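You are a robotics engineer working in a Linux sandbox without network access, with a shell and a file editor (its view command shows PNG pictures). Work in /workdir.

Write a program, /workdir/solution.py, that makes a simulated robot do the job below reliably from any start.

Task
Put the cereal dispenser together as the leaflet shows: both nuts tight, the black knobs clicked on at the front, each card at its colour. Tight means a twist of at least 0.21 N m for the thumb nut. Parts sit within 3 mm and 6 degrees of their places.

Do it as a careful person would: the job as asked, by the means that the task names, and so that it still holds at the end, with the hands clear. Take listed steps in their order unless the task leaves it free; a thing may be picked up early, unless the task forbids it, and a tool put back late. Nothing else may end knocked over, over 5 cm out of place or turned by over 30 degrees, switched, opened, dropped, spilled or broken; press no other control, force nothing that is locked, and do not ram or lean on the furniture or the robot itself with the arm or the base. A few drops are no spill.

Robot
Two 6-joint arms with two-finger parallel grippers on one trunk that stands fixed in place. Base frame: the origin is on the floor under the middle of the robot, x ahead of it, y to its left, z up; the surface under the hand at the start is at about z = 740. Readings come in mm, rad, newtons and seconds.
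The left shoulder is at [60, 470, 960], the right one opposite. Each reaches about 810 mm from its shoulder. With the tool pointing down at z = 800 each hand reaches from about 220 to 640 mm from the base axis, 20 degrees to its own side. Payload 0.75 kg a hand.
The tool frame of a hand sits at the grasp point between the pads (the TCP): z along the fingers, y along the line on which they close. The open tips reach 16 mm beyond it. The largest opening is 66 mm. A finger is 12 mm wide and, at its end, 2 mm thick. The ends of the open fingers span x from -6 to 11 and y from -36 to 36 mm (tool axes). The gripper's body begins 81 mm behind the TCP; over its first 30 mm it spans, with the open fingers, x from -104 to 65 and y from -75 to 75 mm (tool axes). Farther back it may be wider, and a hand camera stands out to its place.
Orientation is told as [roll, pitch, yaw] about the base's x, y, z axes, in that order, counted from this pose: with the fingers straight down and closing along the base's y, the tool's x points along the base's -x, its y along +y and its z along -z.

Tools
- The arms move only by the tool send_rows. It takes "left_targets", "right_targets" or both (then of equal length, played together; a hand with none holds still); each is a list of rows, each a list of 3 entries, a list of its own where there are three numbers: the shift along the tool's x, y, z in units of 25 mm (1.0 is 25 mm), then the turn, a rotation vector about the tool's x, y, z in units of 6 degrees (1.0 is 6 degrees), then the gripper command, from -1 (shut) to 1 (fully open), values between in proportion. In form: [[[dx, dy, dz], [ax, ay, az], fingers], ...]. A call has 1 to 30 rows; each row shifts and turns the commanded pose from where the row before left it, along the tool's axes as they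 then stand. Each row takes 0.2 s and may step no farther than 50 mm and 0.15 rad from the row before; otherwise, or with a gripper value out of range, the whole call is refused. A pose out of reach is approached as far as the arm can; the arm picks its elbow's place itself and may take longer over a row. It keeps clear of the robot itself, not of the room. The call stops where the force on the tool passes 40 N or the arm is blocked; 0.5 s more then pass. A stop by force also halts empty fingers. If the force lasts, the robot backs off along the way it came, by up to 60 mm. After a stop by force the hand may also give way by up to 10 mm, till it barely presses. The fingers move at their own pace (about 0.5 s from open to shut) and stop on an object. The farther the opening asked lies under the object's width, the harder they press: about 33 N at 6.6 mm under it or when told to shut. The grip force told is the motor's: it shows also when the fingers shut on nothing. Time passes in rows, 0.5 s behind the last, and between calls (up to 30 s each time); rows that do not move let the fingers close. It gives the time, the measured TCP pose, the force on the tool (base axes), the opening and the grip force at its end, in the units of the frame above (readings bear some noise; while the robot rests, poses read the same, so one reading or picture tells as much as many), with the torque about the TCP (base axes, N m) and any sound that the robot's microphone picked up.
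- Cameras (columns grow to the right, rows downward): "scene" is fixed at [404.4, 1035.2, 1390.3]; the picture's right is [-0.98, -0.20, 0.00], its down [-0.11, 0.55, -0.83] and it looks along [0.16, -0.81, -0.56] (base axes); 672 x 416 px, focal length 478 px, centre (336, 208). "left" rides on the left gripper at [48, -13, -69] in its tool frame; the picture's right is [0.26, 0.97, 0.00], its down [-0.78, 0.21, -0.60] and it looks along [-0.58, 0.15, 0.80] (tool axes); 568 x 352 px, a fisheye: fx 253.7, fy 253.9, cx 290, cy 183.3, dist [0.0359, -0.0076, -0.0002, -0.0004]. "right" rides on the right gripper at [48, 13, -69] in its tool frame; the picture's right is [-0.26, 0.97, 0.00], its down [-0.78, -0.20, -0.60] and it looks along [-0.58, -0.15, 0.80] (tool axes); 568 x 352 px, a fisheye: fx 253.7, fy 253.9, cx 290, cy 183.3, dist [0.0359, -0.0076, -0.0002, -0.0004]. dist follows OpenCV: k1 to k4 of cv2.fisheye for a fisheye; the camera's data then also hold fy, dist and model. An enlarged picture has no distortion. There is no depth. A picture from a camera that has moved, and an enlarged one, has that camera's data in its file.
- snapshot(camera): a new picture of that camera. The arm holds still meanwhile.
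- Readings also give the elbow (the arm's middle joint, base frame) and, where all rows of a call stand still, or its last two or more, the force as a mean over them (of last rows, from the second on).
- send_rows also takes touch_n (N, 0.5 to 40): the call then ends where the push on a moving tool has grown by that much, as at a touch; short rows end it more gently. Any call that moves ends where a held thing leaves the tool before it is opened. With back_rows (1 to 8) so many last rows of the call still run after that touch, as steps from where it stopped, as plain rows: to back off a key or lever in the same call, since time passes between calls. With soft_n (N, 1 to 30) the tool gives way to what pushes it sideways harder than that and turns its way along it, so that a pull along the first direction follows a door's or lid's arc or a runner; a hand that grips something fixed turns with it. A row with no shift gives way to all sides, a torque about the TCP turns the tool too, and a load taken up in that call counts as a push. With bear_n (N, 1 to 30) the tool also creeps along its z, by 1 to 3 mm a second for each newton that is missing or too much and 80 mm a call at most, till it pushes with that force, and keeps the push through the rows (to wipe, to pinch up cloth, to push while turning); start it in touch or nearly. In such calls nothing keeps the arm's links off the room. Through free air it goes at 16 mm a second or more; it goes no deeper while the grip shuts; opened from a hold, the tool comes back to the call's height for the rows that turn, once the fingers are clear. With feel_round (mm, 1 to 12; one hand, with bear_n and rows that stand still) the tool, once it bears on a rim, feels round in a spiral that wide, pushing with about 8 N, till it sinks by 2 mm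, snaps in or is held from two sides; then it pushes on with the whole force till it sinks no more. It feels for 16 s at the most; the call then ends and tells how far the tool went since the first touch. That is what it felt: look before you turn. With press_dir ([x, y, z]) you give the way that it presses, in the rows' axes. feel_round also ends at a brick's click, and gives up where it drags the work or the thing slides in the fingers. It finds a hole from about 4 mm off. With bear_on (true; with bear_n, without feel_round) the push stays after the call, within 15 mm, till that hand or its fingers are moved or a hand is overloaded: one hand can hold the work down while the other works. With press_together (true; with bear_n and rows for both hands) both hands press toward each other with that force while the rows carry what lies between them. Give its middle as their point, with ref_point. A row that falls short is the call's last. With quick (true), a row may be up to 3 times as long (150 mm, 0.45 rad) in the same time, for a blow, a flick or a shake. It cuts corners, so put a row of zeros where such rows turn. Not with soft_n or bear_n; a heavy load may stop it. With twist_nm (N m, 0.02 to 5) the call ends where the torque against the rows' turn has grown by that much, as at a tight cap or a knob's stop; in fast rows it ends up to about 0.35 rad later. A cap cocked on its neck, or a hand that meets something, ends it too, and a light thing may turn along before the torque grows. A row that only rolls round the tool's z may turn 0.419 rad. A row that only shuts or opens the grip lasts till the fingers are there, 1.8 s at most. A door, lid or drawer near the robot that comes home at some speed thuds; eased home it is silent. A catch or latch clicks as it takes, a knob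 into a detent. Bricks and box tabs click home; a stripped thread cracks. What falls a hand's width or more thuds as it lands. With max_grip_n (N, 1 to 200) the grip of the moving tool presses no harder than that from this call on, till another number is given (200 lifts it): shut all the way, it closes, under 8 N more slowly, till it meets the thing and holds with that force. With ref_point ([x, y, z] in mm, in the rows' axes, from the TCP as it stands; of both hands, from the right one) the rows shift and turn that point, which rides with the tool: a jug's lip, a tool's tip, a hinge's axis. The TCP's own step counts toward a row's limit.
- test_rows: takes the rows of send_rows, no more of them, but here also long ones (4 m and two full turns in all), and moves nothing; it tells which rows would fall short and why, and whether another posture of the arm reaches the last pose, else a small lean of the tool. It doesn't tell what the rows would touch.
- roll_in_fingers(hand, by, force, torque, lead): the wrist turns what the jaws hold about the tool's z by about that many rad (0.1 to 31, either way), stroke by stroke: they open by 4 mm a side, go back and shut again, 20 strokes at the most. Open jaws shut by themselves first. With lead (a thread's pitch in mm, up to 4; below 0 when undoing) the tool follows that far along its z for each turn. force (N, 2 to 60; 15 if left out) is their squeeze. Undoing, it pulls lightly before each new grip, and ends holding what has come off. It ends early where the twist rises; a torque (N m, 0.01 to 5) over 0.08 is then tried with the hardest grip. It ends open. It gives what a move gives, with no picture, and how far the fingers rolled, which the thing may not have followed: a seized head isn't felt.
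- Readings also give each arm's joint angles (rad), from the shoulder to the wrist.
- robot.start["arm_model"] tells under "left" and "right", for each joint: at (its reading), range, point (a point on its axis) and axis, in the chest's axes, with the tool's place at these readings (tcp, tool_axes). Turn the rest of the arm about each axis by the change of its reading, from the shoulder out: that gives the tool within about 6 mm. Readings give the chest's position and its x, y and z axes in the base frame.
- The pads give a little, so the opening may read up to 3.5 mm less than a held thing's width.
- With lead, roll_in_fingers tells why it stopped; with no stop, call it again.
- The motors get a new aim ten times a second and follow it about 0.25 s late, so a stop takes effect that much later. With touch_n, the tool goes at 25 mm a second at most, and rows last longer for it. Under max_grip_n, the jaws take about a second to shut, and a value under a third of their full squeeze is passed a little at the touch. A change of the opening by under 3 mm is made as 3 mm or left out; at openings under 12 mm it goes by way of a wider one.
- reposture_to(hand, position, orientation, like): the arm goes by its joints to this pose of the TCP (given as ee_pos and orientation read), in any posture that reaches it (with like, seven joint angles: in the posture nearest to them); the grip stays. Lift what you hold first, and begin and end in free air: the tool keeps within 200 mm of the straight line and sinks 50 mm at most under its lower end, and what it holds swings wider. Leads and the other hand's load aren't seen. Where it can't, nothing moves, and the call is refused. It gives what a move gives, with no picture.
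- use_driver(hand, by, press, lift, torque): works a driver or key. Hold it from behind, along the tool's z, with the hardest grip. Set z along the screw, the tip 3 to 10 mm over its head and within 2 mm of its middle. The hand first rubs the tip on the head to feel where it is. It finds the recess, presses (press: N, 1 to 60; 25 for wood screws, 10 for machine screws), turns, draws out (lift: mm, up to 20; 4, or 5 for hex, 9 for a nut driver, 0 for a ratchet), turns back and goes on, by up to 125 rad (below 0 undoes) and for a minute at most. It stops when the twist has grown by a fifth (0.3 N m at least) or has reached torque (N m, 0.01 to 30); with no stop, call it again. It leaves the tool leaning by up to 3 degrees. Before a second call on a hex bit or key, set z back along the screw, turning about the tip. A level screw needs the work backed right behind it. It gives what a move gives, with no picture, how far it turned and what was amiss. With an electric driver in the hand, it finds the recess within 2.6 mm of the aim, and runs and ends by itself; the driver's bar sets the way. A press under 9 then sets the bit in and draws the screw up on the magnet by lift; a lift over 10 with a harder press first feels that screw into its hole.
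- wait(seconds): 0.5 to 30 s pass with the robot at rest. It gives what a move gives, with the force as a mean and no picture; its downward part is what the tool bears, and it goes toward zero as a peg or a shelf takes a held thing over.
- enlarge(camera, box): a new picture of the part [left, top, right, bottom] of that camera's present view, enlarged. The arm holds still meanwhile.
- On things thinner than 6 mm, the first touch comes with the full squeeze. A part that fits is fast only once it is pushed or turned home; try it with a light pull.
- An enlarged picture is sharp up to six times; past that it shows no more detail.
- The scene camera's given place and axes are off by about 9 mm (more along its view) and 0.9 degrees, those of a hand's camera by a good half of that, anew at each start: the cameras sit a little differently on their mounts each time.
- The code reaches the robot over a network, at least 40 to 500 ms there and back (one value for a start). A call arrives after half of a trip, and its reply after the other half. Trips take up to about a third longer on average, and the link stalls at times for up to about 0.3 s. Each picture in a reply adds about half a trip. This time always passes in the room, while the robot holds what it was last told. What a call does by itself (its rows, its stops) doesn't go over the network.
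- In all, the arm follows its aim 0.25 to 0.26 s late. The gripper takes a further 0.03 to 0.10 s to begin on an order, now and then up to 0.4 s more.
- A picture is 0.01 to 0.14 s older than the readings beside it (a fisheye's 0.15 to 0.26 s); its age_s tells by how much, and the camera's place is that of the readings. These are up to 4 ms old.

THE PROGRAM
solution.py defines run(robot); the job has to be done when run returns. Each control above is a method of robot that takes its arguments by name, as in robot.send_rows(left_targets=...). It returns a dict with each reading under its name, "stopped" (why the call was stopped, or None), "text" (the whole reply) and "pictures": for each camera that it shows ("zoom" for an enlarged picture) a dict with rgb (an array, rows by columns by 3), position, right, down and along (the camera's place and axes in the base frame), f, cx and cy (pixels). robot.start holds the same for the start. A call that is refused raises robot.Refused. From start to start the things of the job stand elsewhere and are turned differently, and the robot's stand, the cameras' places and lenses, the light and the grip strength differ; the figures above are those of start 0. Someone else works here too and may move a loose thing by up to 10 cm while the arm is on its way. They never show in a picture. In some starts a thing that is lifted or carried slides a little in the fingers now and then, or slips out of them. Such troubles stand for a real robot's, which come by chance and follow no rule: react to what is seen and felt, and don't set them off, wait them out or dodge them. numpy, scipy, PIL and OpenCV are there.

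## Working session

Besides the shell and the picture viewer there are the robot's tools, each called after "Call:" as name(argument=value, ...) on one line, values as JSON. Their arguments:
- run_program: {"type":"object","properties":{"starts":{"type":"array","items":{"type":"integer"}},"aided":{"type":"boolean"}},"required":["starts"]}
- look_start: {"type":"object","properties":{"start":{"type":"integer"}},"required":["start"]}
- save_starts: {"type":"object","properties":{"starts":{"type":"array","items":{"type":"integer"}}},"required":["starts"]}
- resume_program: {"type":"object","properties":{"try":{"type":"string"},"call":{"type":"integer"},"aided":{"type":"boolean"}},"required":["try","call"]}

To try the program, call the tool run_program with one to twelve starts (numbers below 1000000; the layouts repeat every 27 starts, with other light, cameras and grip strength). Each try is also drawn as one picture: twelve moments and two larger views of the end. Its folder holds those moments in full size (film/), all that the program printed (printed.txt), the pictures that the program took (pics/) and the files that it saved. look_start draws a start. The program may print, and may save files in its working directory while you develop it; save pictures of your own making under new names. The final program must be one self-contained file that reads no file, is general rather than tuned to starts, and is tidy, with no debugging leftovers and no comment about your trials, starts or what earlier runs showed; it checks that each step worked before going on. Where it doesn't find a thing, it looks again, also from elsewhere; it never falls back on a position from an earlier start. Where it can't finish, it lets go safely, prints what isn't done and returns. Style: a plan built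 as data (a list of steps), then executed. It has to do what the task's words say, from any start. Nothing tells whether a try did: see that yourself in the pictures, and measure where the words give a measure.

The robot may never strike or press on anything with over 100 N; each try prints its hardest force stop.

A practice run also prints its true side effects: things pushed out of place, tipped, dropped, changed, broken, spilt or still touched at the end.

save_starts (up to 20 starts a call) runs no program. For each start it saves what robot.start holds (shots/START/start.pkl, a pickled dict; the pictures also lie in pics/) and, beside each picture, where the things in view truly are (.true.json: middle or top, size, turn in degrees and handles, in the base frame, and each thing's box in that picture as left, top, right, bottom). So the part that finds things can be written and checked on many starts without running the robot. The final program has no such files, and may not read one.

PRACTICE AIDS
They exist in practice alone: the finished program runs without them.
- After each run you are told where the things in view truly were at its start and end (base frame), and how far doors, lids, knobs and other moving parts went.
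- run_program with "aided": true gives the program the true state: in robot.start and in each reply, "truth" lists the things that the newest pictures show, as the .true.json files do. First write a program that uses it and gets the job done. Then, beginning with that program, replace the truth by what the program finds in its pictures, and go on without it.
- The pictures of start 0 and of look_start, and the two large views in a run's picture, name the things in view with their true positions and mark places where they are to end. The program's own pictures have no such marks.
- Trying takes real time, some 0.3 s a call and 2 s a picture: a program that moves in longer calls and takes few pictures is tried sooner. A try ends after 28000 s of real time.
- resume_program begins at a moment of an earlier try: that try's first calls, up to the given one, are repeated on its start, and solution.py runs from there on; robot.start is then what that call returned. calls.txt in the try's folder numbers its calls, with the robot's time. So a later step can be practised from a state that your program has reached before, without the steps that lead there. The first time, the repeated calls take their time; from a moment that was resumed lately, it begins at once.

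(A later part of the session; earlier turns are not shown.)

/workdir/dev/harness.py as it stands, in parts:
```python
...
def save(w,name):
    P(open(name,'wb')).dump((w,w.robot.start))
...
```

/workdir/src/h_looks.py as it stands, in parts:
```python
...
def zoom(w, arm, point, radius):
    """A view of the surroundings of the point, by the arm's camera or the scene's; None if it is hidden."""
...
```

```bash
cd /workdir && cat src/j_moves.py; sed -n 1,66p src/n_steps.py
```

```text
# ------------------------------------------------------------------------------------------------
# Taking and putting.
# ------------------------------------------------------------------------------------------------

SEEN = 0.33         # the match from which a thing counts as seen where it is believed to be


class Moved(Trouble):
    """A thing was not where it was believed to be, and has been found again."""


def make_sure_of(w, thing):
    """Look from elsewhere for a thing that wasn't seen, and raise Moved unless it is where it was."""
    before = thing.T
    find_again(w, thing)
    length, turn = apart(before, thing.T)
    if max(length, turn * thing.kind.shape.radius) > 8:
        raise Moved(f"the {thing.kind.name} has been moved")


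def pad_pose(arm):
    return arm.T @ pose(PAD)


def approach(w, arm, thing, grip):
    """Come over the thing, make sure of where it is, come down round it and close the fingers."""
    make_room(w, arm, [arm.solve(thing.T @ grip.before)])
    over = shifted(thing.T @ grip.before, grip.lift * UP)
    travel(w, arm, over, grip.opening)
    anchor = thing.parent if thing.kind is CARD and thing.parent else thing
    steady(w, arm, [anchor])
    if anchor.parent is None:
        w.loosen(anchor, 1.5 * ON_TABLE[0], 80 / anchor.kind.shape.radius * ON_TABLE[1])
    point = apply(thing.T, (apply(grip.pose, PAD)[0] / 2, 0, 10)) if thing.kind is STAND else thing.middle
    matches, views = observe(w, list(dict.fromkeys([anchor, thing])), point, thing.kind.shape.radius + 10, [arm, None])
    if matches[0] < SEEN:
        make_sure_of(w, anchor)
        travel(w, arm, over, grip.opening)
    elif thing.kind.shape.marks and thing.parent is None:
        T = right_way_round([w.recall(view) for view in views], thing.kind, thing.T, w.bodies([thing]))
        if apart(T, thing.T)[1] > 1:
            w.rest(thing, T, 1, 1)
            raise Moved(f"the {thing.kind.name} stands the other way round")
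    T = thing.T @ grip.before
    slide(arm, shifted(T, (grip.lift - 19) * UP), 80)
    arm.settle(shifted(T, (grip.lift - 19) * UP), 1.2, tries=2)
    slide(arm, shifted(T, 1.5 * UP), 50, learn=False)
    if arm.T[2, 3] - T[2, 3] > 5:
        arm.lower(min(7, arm.T[2, 3] - T[2, 3]))
    if arm.T[2, 3] - T[2, 3] > 6:
        raise Trouble(f"the fingers didn't get down round the {thing.kind.name}")
    arm.settle(T, 0.8, PAD, tries=2)
    arm.grip(0)
    note("gripped", thing.kind.name, arm.side, "tilt", grip.tilt, "width", arm.width, "of", grip.width, arm.squeeze)  #dbg
    if not holding(arm, grip):
        raise Trouble(f"the fingers missed the {thing.kind.name}")


def holding(arm, grip):
    return max(0.8, grip.width - 5.5) < arm.width < grip.width + 3.5


def take(w, arm, thing, grip):
    """Take the thing and lift it out of where it is."""
    if arm.held is thing:
        return
    w.trying = thing, arm, grip
    approach(w, arm, thing, grip)
    w.trying = None
    depth = thing.seat.depth if thing.seat else 11 * (thing.kind is CARD)
    w.put(thing, arm, arm.T @ inv(grip.pose), 0.2, 0.2)
    w.loosen(thing, (1.2, 0.4, 1.2), (1.5, 2, 1.5 + apart(grip.pose, grip.before)[1] / DEG / 4), pad_pose(arm))
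    arm.held, thing.grip, thing.seat = thing, grip, None
    slide(arm, shifted(arm.T, (depth + 25) * UP), 50, learn=False)
    check_hold(w, arm, [arm, None])


def check_hold(w, arm, cameras, also=(), point=None, radius=None):
    """Make sure that the thing is in the fingers, and see how it sits there."""
    thing = arm.held
    if not holding(arm, thing.grip):
        raise Trouble(f"the {thing.kind.name} has slipped out")
    w.loosen(thing, (1.5, 0.1, 1.5), (0.7, 3.5, 0.7), pad_pose(arm))
    point, radius = (thing.middle, thing.kind.shape.radius + 5) if point is None else (point, radius)
    matches, _ = observe(w, [*also, thing], point, radius, cameras)
    note("in hand", thing.kind.name, (twist_of(thing.local @ thing.grip.pose, PAD) * [1, 1, 1, 57, 57, 57]).round(1), np.round(matches, 2))  #dbg
    slip, thing.match = twist_of(thing.local @ thing.grip.pose, PAD), matches[-1]
    if norm(slip[:3]) > 12 or norm(slip[3:]) > 12 * DEG:
        thing.grip = replace(thing.grip, pose=inv(thing.local), lift=thing.grip.lift + 10)
        raise Moved(f"the {thing.kind.name} has shifted in the fingers")
    return matches


def believe_seated(w, thing, T):
    seat = thing.seat
    w.put(thing, seat.base, T, (0.7 * seat.play, 0.7 * seat.play, 0.3), (0.4, 0.4, 40 * seat.play / thing.kind.shape.radius))


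def let_go(w, arm, seat):
    """Open the fingers, believe the thing to be in the seat, and draw the hand away."""
    thing = arm.held
    narrow = thing.kind is WHEEL and seat.base      # deep in the chute or wide open, the fingers would wedge
    if narrow and offset(thing, seat)[2] < 4:
        slide(arm, holding_at(thing, seat, 5, offset(thing, seat)[:2] / 2), 25, learn=False)
    arm.grip(arm.width + 4 if narrow else thing.grip.opening)
    arm.held = None
    if seat.base is None:
        w.rest(thing, thing.T, 1.5, 2)
    else:
        thing.seat = seat
        believe_seated(w, thing, seat.T)
    slide(arm, shifted(arm.T, thing.grip.lift * seat.T[:3, 2]), 70, learn=False)


def set_down(w, arm, spot):
    """Stand the thing in the hand on the table."""
    thing = arm.held
    make_room(w, arm, [arm.solve(spot.T @ thing.grip.pose)])
    travel(w, arm, spot.out(22) @ inv(thing.local))
    check_hold(w, arm, [arm])
    slide(arm, spot.out(6) @ inv(thing.local), 60)
    slide(arm, spot.out(-1.5) @ inv(thing.local), 25, learn=False)
    let_go(w, arm, spot)
    observe(w, [thing], thing.middle, thing.kind.shape.radius + 10, [arm, None])


def offset(thing, seat):
    """How the thing stands to its seat: a twist in the seat's axes. A wheel may stand at any turn."""
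    if thing.kind is WHEEL:
        return twist_of(inv(seat.T) @ thing.T, HUB) * [1, 1, 1, 1, 0, 1]
    return twist_of(inv(seat.T) @ thing.T, np.zeros(3))


def check_fit(w, arm, seat, cameras):
    """See how the thing in the hand stands to its seat."""
    thing, stand = arm.held, w.of(STAND)[0]
    w.loosen(stand, 0.5 * ON_TABLE[0], 0.2 * ON_TABLE[1])
    point = apply(seat.out(seat.depth), thing.kind.shape.middle * [1, 1, 0.3])
    matches = check_hold(w, arm, cameras, list(dict.fromkeys([stand, seat.base])), point, thing.kind.shape.radius + 25)
    if max(matches[:-1]) < 0.25:
        find_again(w, stand)
        raise Moved("the stand has been moved")
    note("check fit", thing.kind.name, (offset(thing, seat) * [1, 1, 1, 57, 57, 57]).round(2))  #dbg
    return offset(thing, seat)


def holding_at(thing, seat, out, aside=(0, 0)):
    """The tool's pose at which the thing in it is that far out of its seat and aside."""
    return seat.out(out) @ pose((*aside, 0)) @ inv(thing.local)


def line_up(w, arm, seat, cameras, out):
    """Hold the thing that far out of its seat, as exactly in line with it as the cameras can tell."""
    for _ in range(3):
        check_fit(w, arm, seat, cameras)
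        T = holding_at(arm.held, seat, out)
        length, turn = apart(arm.T, T)
        if length < 5 and turn < 1.5 * DEG:
            break
        slide(arm, T, 40)


def sink(arm, seat):
    """Lower the thing onto its seat, and on into it if it enters. Tells how far out of its seat it ends."""
    thing, entered = arm.held, seat.depth - min(3.5, 0.65 * seat.depth)
    for again in range(4):
        arm.lower(offset(thing, seat)[2] - entered + max(2.5, 1 + 1.5 * again))
        note("lowered", (offset(thing, seat) * [1, 1, 1, 57, 57, 57]).round(2), arm.force)  #dbg
        if offset(thing, seat)[2] < entered:
            return push_in(arm, seat, offset(thing, seat)[:2] / 2, max(0.5, seat.short - 2))
        if again and offset(thing, seat)[2] > seat.depth - 1.5:
            break
    return offset(thing, seat)[2]


def push_in(arm, seat, aside, till):
    """Move the thing straight into its seat, bit by bit, while it goes. Tells how far out of its seat it ends."""
    thing, held_up = arm.held, 0
    while held_up < 2:
        before = offset(thing, seat)[2]
        aim = max(till - 3.5, before - 7)
        slide(arm, holding_at(thing, seat, aim - 2 * held_up, aside), 25, learn=False)
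        note("sink", round(aim, 1), (offset(thing, seat) * [1, 1, 1, 57, 57, 57]).round(2), arm.force)  #dbg
        if offset(thing, seat)[2] < till:
            break
        held_up = held_up + 1 if offset(thing, seat)[2] > before - 1.5 else 0
    return offset(thing, seat)[2]


def is_seated(thing, seat, short=0.0):
    miss = offset(thing, seat)
    raised = miss[2] + 100 * abs(miss[4]) * (thing.kind is PAN)     # the pan may catch on the rim with one end
    return raised < short + min(3.0, 0.5 * seat.depth) and norm(miss[:2]) < 3.5 and norm(miss[3:5]) < 3.5 * DEG


def poise(arm, seat, spot):
    thing = arm.held
    arm.poise(holding_at(thing, seat, seat.depth, spot), thing.local[:3, 3],
              thing.kind.shape.bounds[1][:2].max() if thing.kind.period else 5)
    note("poised", spot, (offset(thing, seat) * [1, 1, 1, 57, 57, 57]).round(2))  #dbg


def fingers_fit(arm, seat, out):
    """Whether the fingers stay off what the thing in them is to sit on, when it is that far out of its seat."""
    T = inv(seat.base.T) @ holding_at(arm.held, seat, out)
    return seat.base.kind.shape.distance(apply(T, jaws_shape(2 * math.ceil(arm.held.grip.width / 2)).skin(7))).min() > 0


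def peck(w, arm, seat, cameras):
    """Bring the thing down on spots ever farther round its seat, till it goes in."""
    thing = arm.held
    for k, spot in enumerate(spots(18)):
        if k % 3 == 0:
            line_up(w, arm, seat, cameras, seat.depth + 5)
            if (k and thing.match < 0.25) or not fingers_fit(arm, seat, seat.short + 2.5):
                raise Trouble(f"the {thing.kind.name} sits badly in the fingers")
        poise(arm, seat, spot)
        if sink(arm, seat) < seat.short + min(5, 0.7 * seat.depth):
            check_fit(w, arm, seat, cameras)
            if is_seated(thing, seat, seat.short):
                return
        out = offset(thing, seat)[2]
        if out < seat.depth - 6:
            slide(arm, holding_at(thing, seat, seat.depth + 5, offset(thing, seat)[:2]), 25, learn=False)
        else:
            arm.lower(out - seat.depth - 5, learn=True)
    raise Trouble(f"the {thing.kind.name} didn't go into its place")


def bring_over(w, arm, seat):
    """Carry the thing in the hand over its seat, and have the other hand watch. Gives the cameras to look with."""
    thing = arm.held
    travel(w, arm, holding_at(thing, seat, seat.depth + 18))
    watching = watch(w, w.other(arm), seat.out(seat.depth)[:3, 3], arm.solve(seat.T @ thing.grip.pose))
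    return [arm, None] + [w.other(arm)] * watching


def confirm(w, arm, thing, cameras):
    """See that the thing that was let go sits in its seat. If it doesn't, learn where it is and raise Trouble."""
    seat, stand, radius = thing.seat, w.of(STAND)[0], thing.kind.shape.radius
    for slack in (1.5, 5.0, 5.0):
        w.put(thing, seat.base, seat.T, slack, 40 * slack / radius)
        if thing.kind is WHEEL:
            w.loosen(thing, 0, 15 * FORWARD, thing.T @ pose(HUB))
        w.loosen(stand, slack / 3 * ON_TABLE[0], slack / 8 * ON_TABLE[1])
        match = observe(w, list(dict.fromkeys([stand, seat.base, thing])), thing.middle, radius + 15 * slack, cameras)[0][-1]
        note("placed", thing.kind.name, (offset(thing, seat) * [1, 1, 1, 57, 57, 57]).round(2), round(match, 2))  #dbg
        if match >= SEEN and (thing.kind is KNOB or is_seated(thing, seat, 2.0 * (thing.kind is NUT))):
            believe_seated(w, thing, blend(seat.T, thing.T, 1.0 if thing.kind is WHEEL else 0.5))
            thing.done = True
            return
        if slack < 2:
            watch(w, arm, thing.middle)
    if match < SEEN:
        with contextlib.suppress(Trouble):
            find_again(w, thing, fallen=True)
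    if match < SEEN and thing.seat:     # it was seen seated in the hand, and lies nowhere else
        believe_seated(w, thing, seat.T)
        thing.missing, thing.done = False, True
        return
    raise Trouble(f"the {thing.kind.name} doesn't sit in its place")


def insert(w, arm, seat):
    """Put the thing in the hand into its seat."""
    thing = arm.held
    cameras = bring_over(w, arm, seat)
    peck(w, arm, seat, cameras)
    let_go(w, arm, seat)
    confirm(w, arm, thing, cameras)


def free_up(w, thing, keep_out=()):
    """The ways of taking the thing. If there is none, neighbours that keep the hands from it are set aside first."""
    empty_hands(w, thing)
    if not can_take(w, thing):
        near = loose_near(w, thing, 150)[:5]
        groups = (group for count in (1, 2) for group in itertools.combinations(near, count))
        group = next((group for group in groups if can_take(w, thing, group)), ())
        note("free up", thing.kind.name, [other.kind.name for other in group])  #dbg
        for other in group:
            set_aside(w, other, [*keep_out, circle(thing.middle, thing.kind.shape.radius + 70)[:, :2]])
    return holds(w, thing)


def set_aside(w, thing, keep_out, spared=()):
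    """Put the thing down outside these polygons; smaller ones may have to make way. Tells whether there was a place."""
    lesser = [other for other in loose_near(w, thing, math.inf)
              if other.kind.shape.radius < thing.kind.shape.radius and other not in spared and thing.parent is None]
    ways = holds(w, thing)
    direct = way_aside(w, thing, ways, keep_out, lesser=lesser)
    way = direct or way_aside(w, thing, easy_holds(w, thing), keep_out, lesser=lesser)
    note("aside", thing.kind.name, way and (round(way[0], 1), way[1].side, way[2].tilt, way[3].T[:2, 3].round(), [t.kind.name for t in way[4]], bool(direct)))  #dbg
    if not ways or not way:
        return False
    _, arm, grip, spot, first = way
    if first:
        for other in first:
            set_aside(w, other, [*keep_out, thing.kind.footprint(spot.T)], spared)
        return set_aside(w, thing, keep_out, [*spared, *first])
    if direct:
        take(w, arm, thing, grip)
    elif way_toward(w, thing, ways, spot):
        arm, spot = fetch(w, thing, spot)
    else:
        return False
    set_down(w, arm, spot)
    return True


def empty_hands(w, but=None):
    """Stand what the hands hold on the table."""
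    for arm in w.arms:
        if arm.held not in (None, but):
            way = way_aside(w, arm.held, holds(w, arm.held))
            if not way:
                raise Trouble(f"there is no room for the {arm.held.kind.name}")
            set_down(w, arm, way[3])


def turn_up(w, thing):
    """Turn a toppled part one step toward upright, or else bring it to where that can be done."""
    empty_hands(w)
    kind, ways = thing.kind, free_up(w, thing)
    turns, edges = righting(kind, ways), list(np.stack([w.table, np.roll(w.table, 1, 0)], 1))
    thing.kind = kind.after
    way = way_aside(w, thing, [(cost, arm, turned) for cost, arm, _, turned in turns], edges,
                    onward=righting(kind.after, easy_holds(w, thing)) if kind.after.after else None)
    thing.kind = kind
    way = way or way_aside(w, thing, ways, edges, righting(kind, easy_holds(w, thing)))
    if not way:
        raise Trouble(f"no grip serves to right the {kind.name}")
    _, arm, grip, spot, _ = way
    first = next((before for *_, before, turned in turns if turned is grip), grip)
    note("turn up", kind.name, len(ways), len(turns), round(way[0], 1), arm.side, grip.tilt, spot.T[:2, 3].round(), first is not grip)  #dbg
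    take(w, arm, thing, first)
    if first is not grip:
        thing.kind, thing.grip, thing.failed = kind.after, grip, ()
        w.put(thing, arm, thing.T @ first.pose @ inv(grip.pose), 1.0, 2.0)
    set_down(w, arm, spot)


def set_upright(w, thing):
    for _ in range(8):
        if not thing.kind.after:
            return
        turn_up(w, thing)
        find_again(w, thing, fallen=True)
    raise Trouble(f"the {thing.kind.name} keeps toppling")


def fetch(w, thing, seat):
    """Get the thing into a hand in a grip that serves the seat, by way of the table if need be."""
    for _ in range(4):
        ways = free_up(w, thing)
        if not ways:
            raise Trouble(f"the {thing.kind.name} is out of reach")
        direct = next(iter(seating_ways(w, thing, ways[:120], seat)), None)
        penalty = math.inf if (thing.parent, thing.grip) in thing.failed[-1:] else 0
        aside = None if direct and (direct[0] + penalty < 5 or thing.kind is CARD) else way_toward(w, thing, ways, seat)
        note("ways", thing.kind.name, len(ways), *[way and (round(way[0], 1), way[1].side, way[2].tilt, way[3].T[:2, 3].round()) for way in (direct, aside)])  #dbg
        if direct and (aside is None or direct[0] + penalty < aside[0] + 0.5):
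            _, arm, grip, seat = direct
            take(w, arm, thing, grip)
            return arm, seat
        aside = aside or way_aside(w, thing, ways)
        if aside is None:
            break
        take(w, aside[1], thing, aside[2])
        set_down(w, aside[1], aside[3])
    raise Trouble(f"no grip on the {thing.kind.name} serves its place")
# ------------------------------------------------------------------------------------------------
# The steps, and the plan.
# ------------------------------------------------------------------------------------------------

LEFT, RIGHT, MIDDLE = -1, 1, 0


def seated(w, kind, side):
    """The part of this kind that is in its place on this side of the stand."""
    stand = w.of(STAND)[0]
    parts = (thing for thing in w.of(kind) if kind.count == 1 or apply(inv(stand.T), thing.middle)[0] * side > 0)
    return next((thing for thing in parts if thing.done or thing is stand), None)


def seat_for(w, kind, side):
    """Where a part belongs. It is told in the axes of the stand, from the part that it sits on."""
    on, where, *sizes = {
        PAN: (STAND, (0, AXIS, 7), 7, 1.0, 1.2),
        CARD: (STAND, (side * STATION, SLOT, 8), 12, 0.5),
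        BRIDGE: (STAND, (0, AXIS, POST_TOP), STUD_TOP - POST_TOP, 0.6),
        NUT: (STAND, (side * POST, AXIS, BRIDGE_TOP + THREAD), STUD_TOP - BRIDGE_TOP - THREAD, 0.1),
        CHUTE: (BRIDGE, (side * STATION, 0, CHUTE_FOOT - POST_TOP), 24, 0.5),
        WHEEL: (CHUTE, (0, -PADDLES, 35), 49, 1.5, 10.0),
        KNOB: (CHUTE, (0, -PADDLES - SHAFT / 2 + SOCKET, 55), SOCKET, 0.5),
        HOPPER: (CHUTE, (0, 0, 76), 8, 0.5),
        LID: (HOPPER, (0, 0, 98 - 7.7), 7.7, 1.5),
    }[kind]
    base = seated(w, on, side)
    turn = round(yaw_of(inv(base.T) @ w.of(STAND)[0].T) / (math.pi / 2)) * math.pi / 2
    return Seat(base, pose(R=rz(turn)) @ pose(where, rx(math.pi / 2 * (kind is KNOB))), *sizes)


def next_part(w, kind):
    """The part of this kind to fit next, and its seat: in the order and on the sides that are easiest on the whole."""
    parts = sorted((thing for thing in w.of(kind) if not thing.done), key=lambda thing: thing.parent is None)
    seats = [seat_for(w, kind, side) for side in ((LEFT, RIGHT) if kind.count > 1 else (MIDDLE,)) if not seated(w, kind, side)]
    if len(parts) == 1:
        return parts[0], seats[0]
    ways = {thing: holds(w, thing)[:120] for thing in parts}

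    def effort(thing, seat):
        direct = [way[0] for way in seating_ways(w, thing, ways[thing], seat)]
        return min(direct + [9 + norm(thing.middle - seat.T[:3, 3]) / 500])

    def in_all(order, places):
        with supposing(order[0], places[0].T):
            second = effort(order[1], places[1])
        return effort(order[0], places[0]) + second

    orders = [parts] if parts[0].parent else [parts, parts[::-1]]
    order, places = min(itertools.product(orders, [seats, seats[::-1]]), key=lambda choice: in_all(*choice))
    return order[0], places[0]


def fit_part(w, kind):
    insert(w, *fetch(w, *next_part(w, kind)))


def fit_knob(w):
    knob, seat = next_part(w, KNOB)
    clear_behind(w, seat)
    click_on(w, *fetch(w, knob, seat))


def tighten_nut(w, side):
    print(f"A thumb nut is tight with {tighten(w, seated(w, NUT, side)):.2f} N m.")
```

```bash
cd /workdir && cat src/c_parts.py; cat dev/stub.py
```

```text
# ------------------------------------------------------------------------------------------------
# The kit. Each part's frame lies under its middle as it rests on the table; -y is its front.
# ------------------------------------------------------------------------------------------------

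STATION, POST, AXIS = 58.0, 125.2, 20.0     # the stand's two stations and posts, and their y
POST_TOP, STUD_TOP, SLOT = 105.0, 132.8, -54.0
BRIDGE_TOP = POST_TOP + 12
CHUTE_FOOT = BRIDGE_TOP - 24
THREAD, PITCH = 7.5, 1.25       # how far over the bridge a nut meets its thread, and what a turn takes it down
PADDLES = 9.35      # the y of the paddles' middle on their wheel
SOCKET = 14.5       # how far a knob slips onto its shaft before it has to be pressed
FORWARD, HUB = np.array([0.0, 1.0, 0.0]), np.array([0.0, 0.0, 20.0])       # a wheel's axis, and a point on it


def stand_shape():
    s = Shape()
    s.loop(rect(143, 64.9, 0))
    s.loop(rect(143, 17.3, 19.8, 0, -47.6))
    s.line((-143, 64.9, 13.8), (143, 64.9, 13.8))
    s.loop(rect(101.4, 29.2, 13.8, 0, AXIS), True)
    s.loop(rect(101.4, 29.2, 6.6, 0, AXIS))
    s.outline += list(zip(rect(143, 65, 13), np.roll(rect(143, 65, 13), -1, 0)))
    s.block(-143, 143, -64.9, 64.9, 0, 6.6)
    s.frame(143, 64.9, [(0, 101.4, AXIS, 29.2)], 0, 13.8)
    s.block(-143, 143, -64.9, -30.3, 0, 19.8)
    for k in (-1, 1):
        s.line((k * 143, -30.3, 13.8), (k * 143, 64.9, 13.8))
        s.line((k * 143, 64.9, 0), (k * 143, 64.9, 13.8))
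        s.line((k * 143, -64.9, 0), (k * 143, -64.9, 19.8))
        s.loop(rect(28.6, 2.3, 19.8, k * STATION, SLOT))
        s.loop(np.array([(k * STATION + x * 28.2, -65.3, z) for x, z in ((-1, 5.4), (1, 5.4), (1, 16.3), (-1, 16.3))]))
        for r, low, high, top in ((8.9, 13.8, POST_TOP, 8.9), (3.7, POST_TOP, STUD_TOP, 3.0)):
            s.rod((k * POST, AXIS, low), (k * POST, AXIS, high), r)
            s.ring((k * POST, AXIS, high), top)
        s.ring((k * POST, AXIS, 13.8), 8.9)
    return s


def pan_shape():
    s = Shape()
    for outline in (True, False):       # the rim's inner edge counts twice: the outer one shows only against the dark
        s.loop(rect(98.5, 26.4, 17.9), outline)
    s.loop(rect(99.7, 27.8, 18))
    s.loop(rect(99.8, 28, 2))
    s.loop(rect(97.6, 24.6, 4.1))
    s.frame(99.8, 28, [(0, 98.9, 0, 26.8)], 0.5, 17.5)
    return s


def bridge_shape():
    s = Shape()
    for half, x in (((141, 29.5), 0), ((23, 23), -STATION), ((23, 23), STATION)):
        low, high = rect(*half, 0.3, x), rect(*half, 11.7, x)
        s.loop(high, True)
        s.loop(low)
        s.sides(low, high)
    for k in (-1, 1):
        s.ring((k * POST, 0, 11.7), 4.3)
    s.frame(141, 29.5, [(k * STATION, 23, 0, 23) for k in (-1, 1)], 0.3, 11.7)
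    return s


def box_shape(hx, hy, height):
    s = Shape()
    low, high = rect(hx, hy, 0), rect(hx, hy, height)
    s.loop(high, True)
    s.loop(low)
    s.sides(low, high)
    s.solid(low, high)
    return s


def full_rack_shape():
    s = box_shape(40, 42, 16)
    for k in (-1, 1):
        low, high = rect(28, 2, 16, 0, k * 24), rect(28, 2, 47, 0, k * 24)
        s.loop(high, True)
        s.loop(low)
        s.sides(low, high)
        s.solid(low, high)
    return s


def nut_shape():
    s = Shape()
    for r, low, high in ((8.6, 0, 4.8), (14.05, 4.8, 14.8)):
        s.rod((0, 0, low), (0, 0, high), r)
        s.ring((0, 0, low), r)
    s.ring((0, 0, 14.8), 14.05, outline=True)
    s.ring((0, 0, 14.8), 4.2, outline=True)
    s.ring((0, 0, 0), 4.2)
    return s


def chute_shape():
    s = Shape()
    for k in (-1, 1):
        for r in (29, 26):
            top = [((k * r, -r, 84), (k * r, r, 84))] + [((m * 5.5, k * r, 84), (m * r, k * r, 84)) for m in (-1, 1)]
            slot = [((m * 5.5, k * r, 84), (m * 5.5, k * r, 50)) for m in (-1, 1)]
            slot.append(((-5.5, k * r, 50), (5.5, k * r, 50)))
            s.edges += top + slot
            s.outline += top
            s.marks += slot + [((k * r, -4, 84), (k * r, 4, 84))]
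        s.block(k * 26, k * 29, -29, 29, 24, 84)
        s.block(-29, 29, k * 26, k * 29, 24, 50)
        for m in (-1, 1):
            s.block(m * 5.5, m * 29, k * 26, k * 29, 24, 84)
            s.line((m * 5.5, k * 26, 84), (m * 5.5, k * 29, 84))
    s.loop(rect(28.8, 28.8, 24))
    s.loop(rect(29, 29, 27.8))
    s.loop(rect(20.2, 20.2, 0))
    s.sides(rect(29, 29, 24), rect(29, 29, 84))
    s.solid(rect(20.2, 20.2, 0), rect(22.5, 22.5, 12), rect(22.5, 22.5, 24))
    s.block(-29, 29, -29, 29, 24, 28)
    return s


def wheel_shape():
    s = Shape()
    for a, b in ((-40.5, -14.5), (33.2, 40.5)):
        s.rod((0, a, 20), (0, b, 20), 5)
    for y in (-40.5, 40.5):
        s.ring((0, y, 20), 4.6, FORWARD)
    for k in range(6):
        T = pose((0, 0, 20), ry(k * math.pi / 3))
        faces = [apply(T, [(5, -14.5, t), (22.4, -14.5, t), (22.4, 33.2, t), (5, 33.2, t)]) for t in (-1.3, 1.3)]
        for face in faces:
            s.sides(face[:-1], face[1:])
        s.solid(*faces, apply(T, [(0, -14.5, 0), (0, 33.2, 0)]))
    for k in (-1, 1):
        corners = [(k * 5, -14.5, 20), (k * 22.4, -14.5, 20), (k * 22.4, 33.2, 20), (k * 5, 33.2, 20)]
        s.outline += list(zip(corners, corners[1:]))
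        s.outline += [((k * 5, -40, 20), (k * 5, -14.5, 20)), ((k * 11.2, -14.5, 39), (k * 11.2, 33.2, 39))]
        s.marks += [((k * 4.8, -40, 21.5), (k * 4.8, -24, 21.5)), ((k * 3.5, -40.5, 23.5), (0, -40.5, 24.8))]
    return s


def knob_shape():
    s = Shape()
    s.rod((0, 0, 0), (0, 0, 20.5), 16.2)
    s.ring((0, 0, 20.5), 16.2, outline=True)
    s.ring((0, 0, 0), 16.2)
    s.ring((0, 0, 22), 14.9)
    s.ring((0, 0, 0), 6.5)
    return s


def hopper_shape():
    s = Shape(clear=True)
    for half, z, outline in ((48, 98, True), (45, 98, True), (32.4, 0, True), (26.3, 10, True), (29.3, 10, False)):
        s.loop(rect(half, half, z), outline)
    s.sides(rect(47.2, 47.2, 45), rect(47.2, 47.2, 98))
    s.sides(rect(29.2, 29.2, 11.3), rect(47.2, 47.2, 45))
    s.sides(rect(31.6, 31.6, 0), rect(31.6, 31.6, 11.3))
    s.frame(48, 48, [(0, 45, 0, 45)], 45, 98)
    s.solid(rect(32.4, 32.4, 0), rect(32.4, 32.4, 12), rect(48, 48, 45))
    return s


def lid_shape():
    s = Shape()
    s.loop(rect(50, 50, 10.9), True)
    s.loop(rect(50, 50, 7.7))
    s.loop(rect(43.5, 43.5, 0))
    s.block(-50, 50, -50, 50, 7.7, 10.9)
    s.block(-43.5, 43.5, -43.5, 43.5, 0, 7.7)
    for r, low, high in ((7.9, 10.9, 18.7), (11.8, 18.7, 31.6)):
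        s.rod((0, 0, low), (0, 0, high), r)
        s.ring((0, 0, low), r)
    s.ring((0, 0, 31.6), 11.8, outline=True)
    return s


def leaflet_shape():
    s = Shape()
    low, high = np.array([(-210.4, 0, 2), (210.4, 0, 2)]), np.array([(-210.4, 157, 253), (210.4, 157, 253)])
    s.loop(np.vstack([low, high[::-1]]))
    s.outline += [tuple(low), tuple(high)]
    steps = [low + (high - low) * k / 6 for k in range(7)]
    for a, b in zip(steps, steps[1:]):
        s.solid(a, b, a * [1, 1, 0], b * [1, 1, 0])
    return s


@dataclass(eq=False)
class Kind:
    name: str
    shape: Shape
    period: float       # the turn about its upright after which it looks the same; 0 if it is round
    count: int
    plain: float = 1.0  # how plainly its edges show
    after: object = None        # of a toppled thing: its kind when it is turned one step toward upright,
    step: np.ndarray = None     # and that kind's frame in this one's

    def toppled(self, R, period=2 * math.pi):
        """The kind of the same thing as it rests after falling over by R."""
        low, high = self.shape.moved(pose(R=R)).bounds
        step = pose(-np.r_[(low + high)[:2] / 2, low[2]], R)
        return replace(self, shape=self.shape.moved(step), period=period, after=self, step=step)

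    def variants(self, T):
        """The poses that the thing can't be told apart in."""
        turns = round(2 * math.pi / self.period) if self.period else 1
        return [T @ pose(R=rz(k * self.period)) for k in range(turns)]

    def footprint(self, T):
        (x0, y0, _), (x1, y1, _) = self.shape.bounds
        corners = circle((0, 0, 0), x1, n=8) if not self.period else [(x0, y0, 0), (x1, y0, 0), (x1, y1, 0), (x0, y1, 0)]
        return apply(T, corners)[:, :2]


STAND = Kind("stand", stand_shape(), 2 * math.pi, 1)
BRIDGE = Kind("bridge", bridge_shape(), math.pi, 1)
PAN = Kind("pan", pan_shape(), math.pi, 1)
FULL_RACK = Kind("rack", full_rack_shape(), math.pi, 1)
RACK = Kind("rack", box_shape(40, 42, 16), math.pi, 1)
CARD = Kind("card", box_shape(27.9, 1.85, 42), 2 * math.pi, 2)
NUT = Kind("nut", nut_shape(), 0, 2)
CHUTE = Kind("chute", chute_shape(), math.pi, 2)
WHEEL = Kind("wheel", wheel_shape(), 2 * math.pi, 2)
KNOB = Kind("knob", knob_shape(), 0, 2)
HOPPER = Kind("hopper", hopper_shape(), math.pi / 2, 2, 0.65)
LID = Kind("lid", lid_shape(), math.pi / 2, 2)
LEAFLET = Kind("leaflet", leaflet_shape(), 2 * math.pi, 1)
BUILT = Kind("dispenser", box_shape(141, 40, 200), math.pi, 1)
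KIT = STAND, BRIDGE, PAN, LID, CHUTE, FULL_RACK, WHEEL, HOPPER, KNOB, NUT
NUT_ON_RIM, KNOB_ON_RIM = (kind.toppled(rx(90 * DEG)) for kind in (NUT, KNOB))
TOPPLED = (NUT_ON_RIM, KNOB_ON_RIM, NUT_ON_RIM.toppled(rx(90 * DEG), 0), KNOB_ON_RIM.toppled(rx(90 * DEG), 0),
           CHUTE.toppled(rx(90 * DEG)), CHUTE.toppled(rx(90 * DEG) @ rz(90 * DEG)), HOPPER.toppled(rx(71.5 * DEG)))


def postures(kind):
    """The kinds of one thing in all ways that it may come to rest."""
    return [other for other in (*KIT, *TOPPLED) if other.name == kind.name and kind is not RACK] or [kind]
import sys
sys.path.insert(0,'/workdir/dev')
from harness import *
def run(robot):
    drive(robot)
```

```bash
cd /workdir && cat src/d_vision.py
```

```text
# ------------------------------------------------------------------------------------------------
# Vision: find shapes on the table, and fit their edges to pictures.
# ------------------------------------------------------------------------------------------------

PIXEL = 0.5     # a fisheye's centre is told from a pixel's corner


class View:
    """A picture with its camera's pose T. Blinds are (shape, pose in the camera's frame)."""

    def __init__(self, picture, camera=None):
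        self.picture, self.camera, self.blinds = picture, camera, []
        self.q = self.stray = None
        self.rgb = np.ascontiguousarray(picture["rgb"])
        self.height, self.width = self.rgb.shape[:2]
        u, _, v = np.linalg.svd(np.array([picture[k] for k in ("right", "down", "along")]).T)
        self.told = pose(picture["position"], u @ v)
        self.T = self.told if camera is None else camera.T
        self.f, self.fisheye = float(picture["f"]), picture.get("model") == "fisheye"
        self.levels = {}

    def tones(self, level=0):
        """The picture on a scale that lifts dark tones, smoothed for steps of 2 ** level pixels."""
        if level not in self.levels:
            if level == 0:
                self.levels[0] = cv2.GaussianBlur(np.log(self.rgb.astype(np.float32) + 22), (0, 0), 0.7)
            else:
                self.levels[level] = cv2.GaussianBlur(self.tones(), (0, 0), 0.5 * 2 ** level)
        return self.levels[level]

    def project(self, points):
        c = (np.asarray(points, float) - self.T[:3, 3]) @ self.T[:3, :3]
        p = self.picture
        if self.fisheye:
            r = np.hypot(c[..., 0], c[..., 1]) + 1e-9
            t = np.arctan2(r, c[..., 2])
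            k = p["dist"]
            s = t * (1 + t * t * (k[0] + t * t * (k[1] + t * t * (k[2] + t * t * k[3])))) / r
            s = np.where(t < 1.06, s, 1e3)
            return np.stack([p["f"] * s * c[..., 0] + p["cx"], p["fy"] * s * c[..., 1] + p["cy"]], -1) - PIXEL
        z = np.maximum(c[..., 2], 1e-3)
        return np.stack([self.f * c[..., 0] / z + p["cx"], self.f * c[..., 1] / z + p["cy"]], -1)

    def inside(self, uv, border=3):
        return ((uv[..., 0] > border) & (uv[..., 0] < self.width - 1 - border)
                & (uv[..., 1] > border) & (uv[..., 1] < self.height - 1 - border))

    def sees(self, points, own=(), others=()):
        """Which points are in the picture and not hidden by these (shape, pose) pairs."""
        seen = self.inside(self.project(points))
        blinds = [(shape, self.T @ T, 1.5) for shape, T in self.blinds]
        for shape, T, margin in [(*o, -0.35) for o in own] + blinds + [(*o, 0.8) for o in others]:
            if seen.any() and not shape.clear:
                back = inv(T)
                seen[seen] = ~shape.hides(apply(back, self.T[:3, 3]), apply(back, points[seen]), margin)
        return seen

    def read(self, image, uv):
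        flat = np.clip(uv, -1e4, 1e4).reshape(-1, uv.shape[-2], 2).astype(np.float32)
        got = cv2.remap(image, flat, None, cv2.INTER_LINEAR, borderMode=cv2.BORDER_REPLICATE)
        return got.reshape(uv.shape[:-1] + image.shape[2:])

    def colour(self, points, own, others):
        """The median colour at those of a body's points that can be seen, or None."""
        points = points[self.sees(points, [own], others)]
        return np.median(self.read(self.rgb, self.project(points)), 0) if len(points) > 2 else None

    def edge_points(self, bodies, others, most):
        """Points spread evenly over the visible edges, with the edges' directions."""
        eye = self.T[:3, 3]
        ends = np.concatenate([apply(T, shape.segments(apply(inv(T), eye))) for shape, T in bodies])
        steps = np.linspace(0, 1, 9)[None, :, None]
        fine = ends[:, :1] + (ends[:, 1:] - ends[:, :1]) * steps
        uv = self.project(fine)
        pixels = np.minimum(norm(np.diff(uv, axis=1), axis=2), 300)
        pixels *= self.inside(uv[:, 1:], -60) | self.inside(uv[:, :-1], -60)
        total = np.cumsum(pixels.ravel())
        if total[-1] < 30:
            return np.zeros((0, 3)), np.zeros((0, 3))
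        marks = np.arange(1.5, total[-1], max(3.0, total[-1] / most))
        piece = np.searchsorted(total, marks)
        share = 1 - (total[piece] - marks) / pixels.ravel()[piece]
        edge = piece // 8
        way = ends[edge, 1] - ends[edge, 0]
        points = ends[edge, 0] + way * ((piece % 8 + share) / 8)[:, None]
        seen = self.sees(points, bodies, others)
        return points[seen], (way / norm(way, axis=1, keepdims=True))[seen]

    def gauge(self, points, ways, pivot):
        """Pixels, edge normals, and how far each point moves along its normal with a twist."""
        uv = self.project(points)
        slope = np.stack([self.project(points + 0.05 * e) - uv for e in np.eye(3)], 2) / 0.05
        tangent = np.einsum("nij,nj->ni", slope, ways)
        tangent /= norm(tangent, axis=1, keepdims=True) + 1e-9
        normal = tangent[:, ::-1] * [1, -1]
        pull = np.clip(np.einsum("ni,nij->nj", normal, slope), -60, 60)
        return uv, normal, np.c_[pull, np.cross(points - pivot, pull)]

    def crossings(self, uv, normal, reach, level, keep=5):
        """The strongest picture edges along each normal: their offsets (pixels) and strengths."""
        step = 2 ** level
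        k = np.arange(-reach - 2, reach + 3) * step
        tangent = normal[:, ::-1] * [-1, 1]
        line = uv[:, None] + k[None, :, None] * normal[:, None]
        rows = [self.read(self.tones(level), line + s * step * tangent[:, None]) for s in (-2, -1, 0, 1, 2)]
        mean = sum(rows) / 5
        across = norm(mean[:, 2:] - mean[:, :-2], axis=2)
        lengthwise = norm(rows[4] + rows[3] - rows[1] - rows[0], axis=2)[:, 1:-1] / 3
        a, b, c = across[:, :-2], across[:, 1:-1], across[:, 2:]
        backdrop = cv2.blur(across, (11, 1))[:, 1:-1]
        power = np.maximum(0, np.minimum(b - 1.6 * lengthwise[:, 1:-1], 2 * (b - 0.8 * backdrop)) - 0.004)
        strength = power / (power + 0.03) * ((b > a) & (b >= c) & self.inside(line[:, 2:-2], 1))
        offset = k[2:-2] + step * np.clip((a - c) / (2 * (a - 2 * b + c) - 1e-9), -0.5, 0.5)
        best = np.argsort(-strength, axis=1)[:, :keep]
        return np.take_along_axis(offset, best, 1), np.take_along_axis(strength, best, 1)


@dataclass
class Fit:
    move: np.ndarray        # the rigid motion that lays the bodies onto the pictures
    info: np.ndarray        # what the pictures alone tell about a twist about the pivot
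    twist: np.ndarray       # the twist that the pictures alone ask for, times info
    match: float            # mean strength of the picture edges right under the model's edges
    count: int              # how many edge points were looked at
    firm: float = 0.0       # the match of those edges that fix the worst matched direction


def fit(views, bodies, pivot, cov, others=(), most=700, starts=24):
    """Move the bodies (shape, pose) as one, within the covariance, onto the pictures' edges."""
    rng = np.random.default_rng(1)
    values, vectors = np.linalg.eigh(cov)
    root = vectors * np.sqrt(np.maximum(values, 1e-12))
    z = np.zeros(6)
    scale = 1.0
    for stage in range(4):
        move = motion(root @ z, pivot)
        placed = [(shape, move @ T) for shape, T in bodies]
        parts = []
        for view in views:
            points, ways = view.edge_points(placed, others, most if stage else most * 2 // 3)
            if len(points) < 6:
                continue
            uv, normal, J = view.gauge(points, ways, apply(move, pivot))
            doubt = scale * float(np.percentile(norm(J @ root, axis=1), 70))
            wanted = 2.8 * doubt + 3 if stage < 2 else 5
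            level = int(np.clip(math.ceil(math.log2(wanted / 30)), 0, 3))
            offset, strength = view.crossings(uv, normal, int(min(40, wanted / 2 ** level + 2)), level)
            blur = np.hypot(0.8 * 2 ** level, 0.22 * norm(J[:, :3], axis=1))
            parts.append((J, offset, strength, blur, np.full(len(J), doubt)))
        if not parts:
            return Fit(np.eye(4), np.zeros((6, 6)), np.zeros(6), 0.0, 0)
        J, offset, strength, blur, doubt = (np.concatenate(p) for p in zip(*parts))
        G = J @ root
        share = min(0.25, 60 / len(J))

        def assign(steps, width):
            miss = (offset - (steps @ G.T)[..., None]).astype(np.float32)
            return miss, strength * np.exp(-0.5 * (miss / width[:, None].astype(np.float32)) ** 2)

        def worth(steps, width):
            return share * assign(steps, width)[1].max(2).sum(1) - 0.25 * ((steps + z) ** 2).sum(1)

        steps = np.zeros((1, 6))
        widths = [1.6 * blur, blur, blur, blur]
        if stage < 2:
            wide = np.maximum(0.3 * doubt, 1.5 * blur)
            guesses = rng.normal(size=(12 * starts, 6)) * scale * rng.uniform(0.4, 1.3, (12 * starts, 1))
            steps = np.vstack([steps, guesses[np.argsort(-worth(guesses, wide))[:starts >> stage]]])
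            widths = [wide ** (1 - t) * blur ** t for t in (0, 0, 0.2, 0.4, 0.6, 0.8, 1, 1)]
        for width in widths:
            miss, near = assign(steps, width)
            near = near ** 2
            total = near.sum(2)
            pull = (near * miss).sum(2) / (total + 1e-9)
            weight = share * total / (total + 0.05) / width ** 2
            H = np.einsum("mn,ni,nj->mij", weight, G, G, optimize=True) + np.eye(6)
            steps = steps + 1.3 * np.linalg.solve(H, ((weight * pull) @ G - steps - z)[..., None])[..., 0]
        best = steps[np.argmax(worth(steps, blur))]
        z = z + best
        scale *= 0.35
    info = (J.T * weight[0]) @ J
    twist = root @ z
    under = assign(best[None], blur)[1].max(2)[0]
    shares = np.square(J[:, :3] / (norm(J[:, :3], axis=1, keepdims=True) + 1e-9) @ bodies[0][1][:3, :3]).T
    firm = ((shares @ under + 4 * under.mean()) / (shares.sum(1) + 4)).min()
    return Fit(motion(twist, pivot), info, info @ twist + np.linalg.pinv(root.T) @ z, float(under.mean()), len(J), float(firm))


class Floor:
    """The edges that some views show on level planes over a window (x0, x1, y0, y1) of the table."""

    def __init__(self, views, window, cell=2.0, others=()):
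        self.views, self.cell, self.others, self.fields = views, cell, others, {}
        self.xs, self.ys = np.arange(window[0], window[1], cell), np.arange(window[2], window[3], cell)

    def field(self, z):
        """Edge strength times the cosine and sine of twice the direction, z over the table."""
        if z in self.fields:
            return self.fields[z]
        size = len(self.xs), len(self.ys)
        xs, ys = (v[0] + self.cell * (1.5 + 4 * np.arange(-(-len(v) // 4))) for v in (self.xs, self.ys))
        grid = np.stack([*np.meshgrid(xs, ys), np.full((len(ys), len(xs)), TABLE + z)], -1)
        total, weights = np.zeros((size[1], size[0], 2), np.float32), np.full(size[::-1], 0.25, np.float32)

        def fine(coarse):
            return cv2.resize(coarse.astype(np.float32), None, fx=4, fy=4)[:size[1], :size[0]]

        for view in self.views:
            seen = view.sees(grid.reshape(-1, 3), others=self.others).reshape(grid.shape[:2])
            seen = cv2.erode(seen.astype(np.uint8), np.ones((3, 3), np.uint8))
            if seen.sum() < 4:
                continue
            rays = grid - view.T[:3, 3]
            pixels = self.cell * view.f * np.abs(rays[..., 2]) ** 0.5 / norm(rays, axis=2) ** 1.5
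            level = int(np.clip(round(math.log2(np.median(pixels[seen > 0]))), 0, 2))
            image = view.read(view.tones(level), fine(view.project(grid)))
            gx, gy = cv2.Sobel(image, cv2.CV_32F, 1, 0, scale=0.25), cv2.Sobel(image, cv2.CV_32F, 0, 1, scale=0.25)
            a, b = (cv2.transform(m, np.ones((1, 3), np.float32)) for m in (gx * gx - gy * gy, 2 * gx * gy))
            square = cv2.magnitude(a, b) + 1e-9
            power = np.maximum(0, np.sqrt(square) - 0.9 * cv2.blur(np.sqrt(square), (7, 7)) - 0.002)
            weight = fine(seen * np.minimum(1, pixels) ** 2)
            total += cv2.merge([a, b]) * (weight * power / (power + 0.02) / square)[..., None]
            weights += weight
        self.fields[z] = cv2.split(cv2.GaussianBlur(total / weights[..., None], (0, 0), 0.9))
        return self.fields[z]

    def search(self, kind, count):
        """The likeliest upright poses of such a thing on the table, best first, with their scores."""
        ends = np.array(kind.shape.outline, float)
        reach = norm(ends[..., :2], axis=2).max()
        pad = int(reach / self.cell) + 2
        length = norm(ends[:, 1] - ends[:, 0], axis=1)
        marks = (np.arange(72) + 0.5) * length.sum() / 72
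        edge = np.searchsorted(np.cumsum(length), marks)
        way = (ends[edge, 1] - ends[edge, 0]) / length[edge, None]
        points = ends[edge, 1] - way * (np.cumsum(length)[edge] - marks)[:, None]
        heights = 3 * (points[:, 2] / 3).round()
        fields = {z: [np.pad(part, pad) for part in self.field(z)] for z in np.unique(heights)}
        rows, columns = len(self.ys), len(self.xs)
        best, best_yaw = np.full((rows, columns), -1e9, np.float32), np.zeros((rows, columns), np.float32)
        first, span = (-110 * DEG, 40 * DEG) if kind is LEAFLET else (0, kind.period)
        turns = max(1, math.ceil(span * reach / (2.6 * self.cell)))
        for yaw in first + np.arange(turns) * span / turns:
            total = np.zeros((rows, columns), np.float32)
            cells = np.rint(points @ rz(yaw).T / self.cell).astype(int) + pad
            phase = 2 * (np.arctan2(way[:, 1], way[:, 0]) + yaw) + math.pi
            for (i, j, _), z, a in zip(cells, heights, phase):
                for part, factor in zip(fields[z], (math.cos(a), math.sin(a))):
                    cv2.scaleAdd(part[j:j + rows, i:i + columns], factor, total, total)
            best_yaw[total > best] = yaw
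            best = np.maximum(best, total)
        return self.peaks(best / len(points), best_yaw, count, np.clip(0.4 * reach, 16, 60))

    def blots(self, radius, count):
        """The places where edges of all directions lie thickest, best first, with their scores."""
        a, b = self.field(12)
        a, b, both = (cv2.GaussianBlur(part, (0, 0), 0.5 * radius / self.cell) for part in (a, b, cv2.magnitude(a, b)))
        return self.peaks(both - cv2.magnitude(a, b), np.zeros_like(a), count, 2 * radius)

    def peaks(self, scores, yaws, count, spacing):
        found = []
        for _ in range(count):
            j, i = np.unravel_index(np.argmax(scores), scores.shape)
            found.append((float(scores[j, i]), on_table(self.xs[i], self.ys[j], float(yaws[j, i]))))
            cv2.circle(scores, (int(i), int(j)), int(spacing / self.cell), -1e9, -1)
        return found
```

```bash
cd /workdir && tail -60 runs/052_start116/calls.txt | tr '\n' ';' ; python3 - <<'E'
from PIL import Image, ImageDraw
import glob,os
def key(f): return int(os.path.basename(f).split('_')[0])
fs=sorted(glob.glob('runs/052_start116/pics/*zoom.png'),key=key)[-8:]
W=Image.new('RGB',(450*4,350*2))
for i,f in enumerate(fs):
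    im=Image.open(f).convert('RGB'); im.thumbnail((450,350)); ImageDraw.Draw(im).text((5,5),os.path.basename(f),fill=(255,0,0))
    W.paste(im,((i%4)*450,(i//4)*350))
W.save('/tmp/w.png')
E
```

```text
749 1194.6 s wait;750 1195.8 s wait;751 1202.6 s send_rows;752 1206.5 s send_rows;753 1206.7 s snapshot;754 1206.9 s snapshot;755 1208.2 s wait;756 1209.4 s wait;757 1216.3 s send_rows;758 1220.1 s send_rows;759 1220.3 s snapshot;760 1220.6 s snapshot;761 1220.9 s enlarge;762 1222.2 s wait;763 1223.4 s wait;764 1230.2 s send_rows;765 1234.1 s send_rows;766 1234.3 s snapshot;767 1234.6 s enlarge;768 1236.0 s wait;769 1237.1 s wait;770 1244.0 s send_rows;771 1247.8 s send_rows;772 1248.0 s snapshot;773 1248.3 s snapshot;774 1248.6 s enlarge;775 1250.0 s wait;776 1251.1 s wait;777 1258.0 s send_rows;778 1261.9 s send_rows;779 1262.1 s snapshot;780 1262.3 s enlarge;781 1263.7 s wait;782 1264.8 s wait;783 1271.7 s send_rows;784 1275.6 s send_rows;785 1275.7 s snapshot;786 1276.0 s snapshot;787 1276.3 s enlarge;788 1277.7 s wait;789 1278.8 s wait;790 1285.7 s send_rows;791 1289.6 s send_rows;792 1289.8 s snapshot;793 1290.1 s enlarge;794 1291.4 s wait;795 1292.6 s wait;796 1299.5 s send_rows;797 1303.3 s send_rows;798 1303.5 s snapshot;799 1303.8 s snapshot;800 1304.1 s enlarge;801 1305.5 s wait;802 1306.6 s wait;803 1313.5 s send_rows;804 1317.3 s send_rows;805 1317.5 s snapshot;806 1317.8 s snapshot;807 1322.7 s send_rows;808 1329.0 s send_rows;
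```

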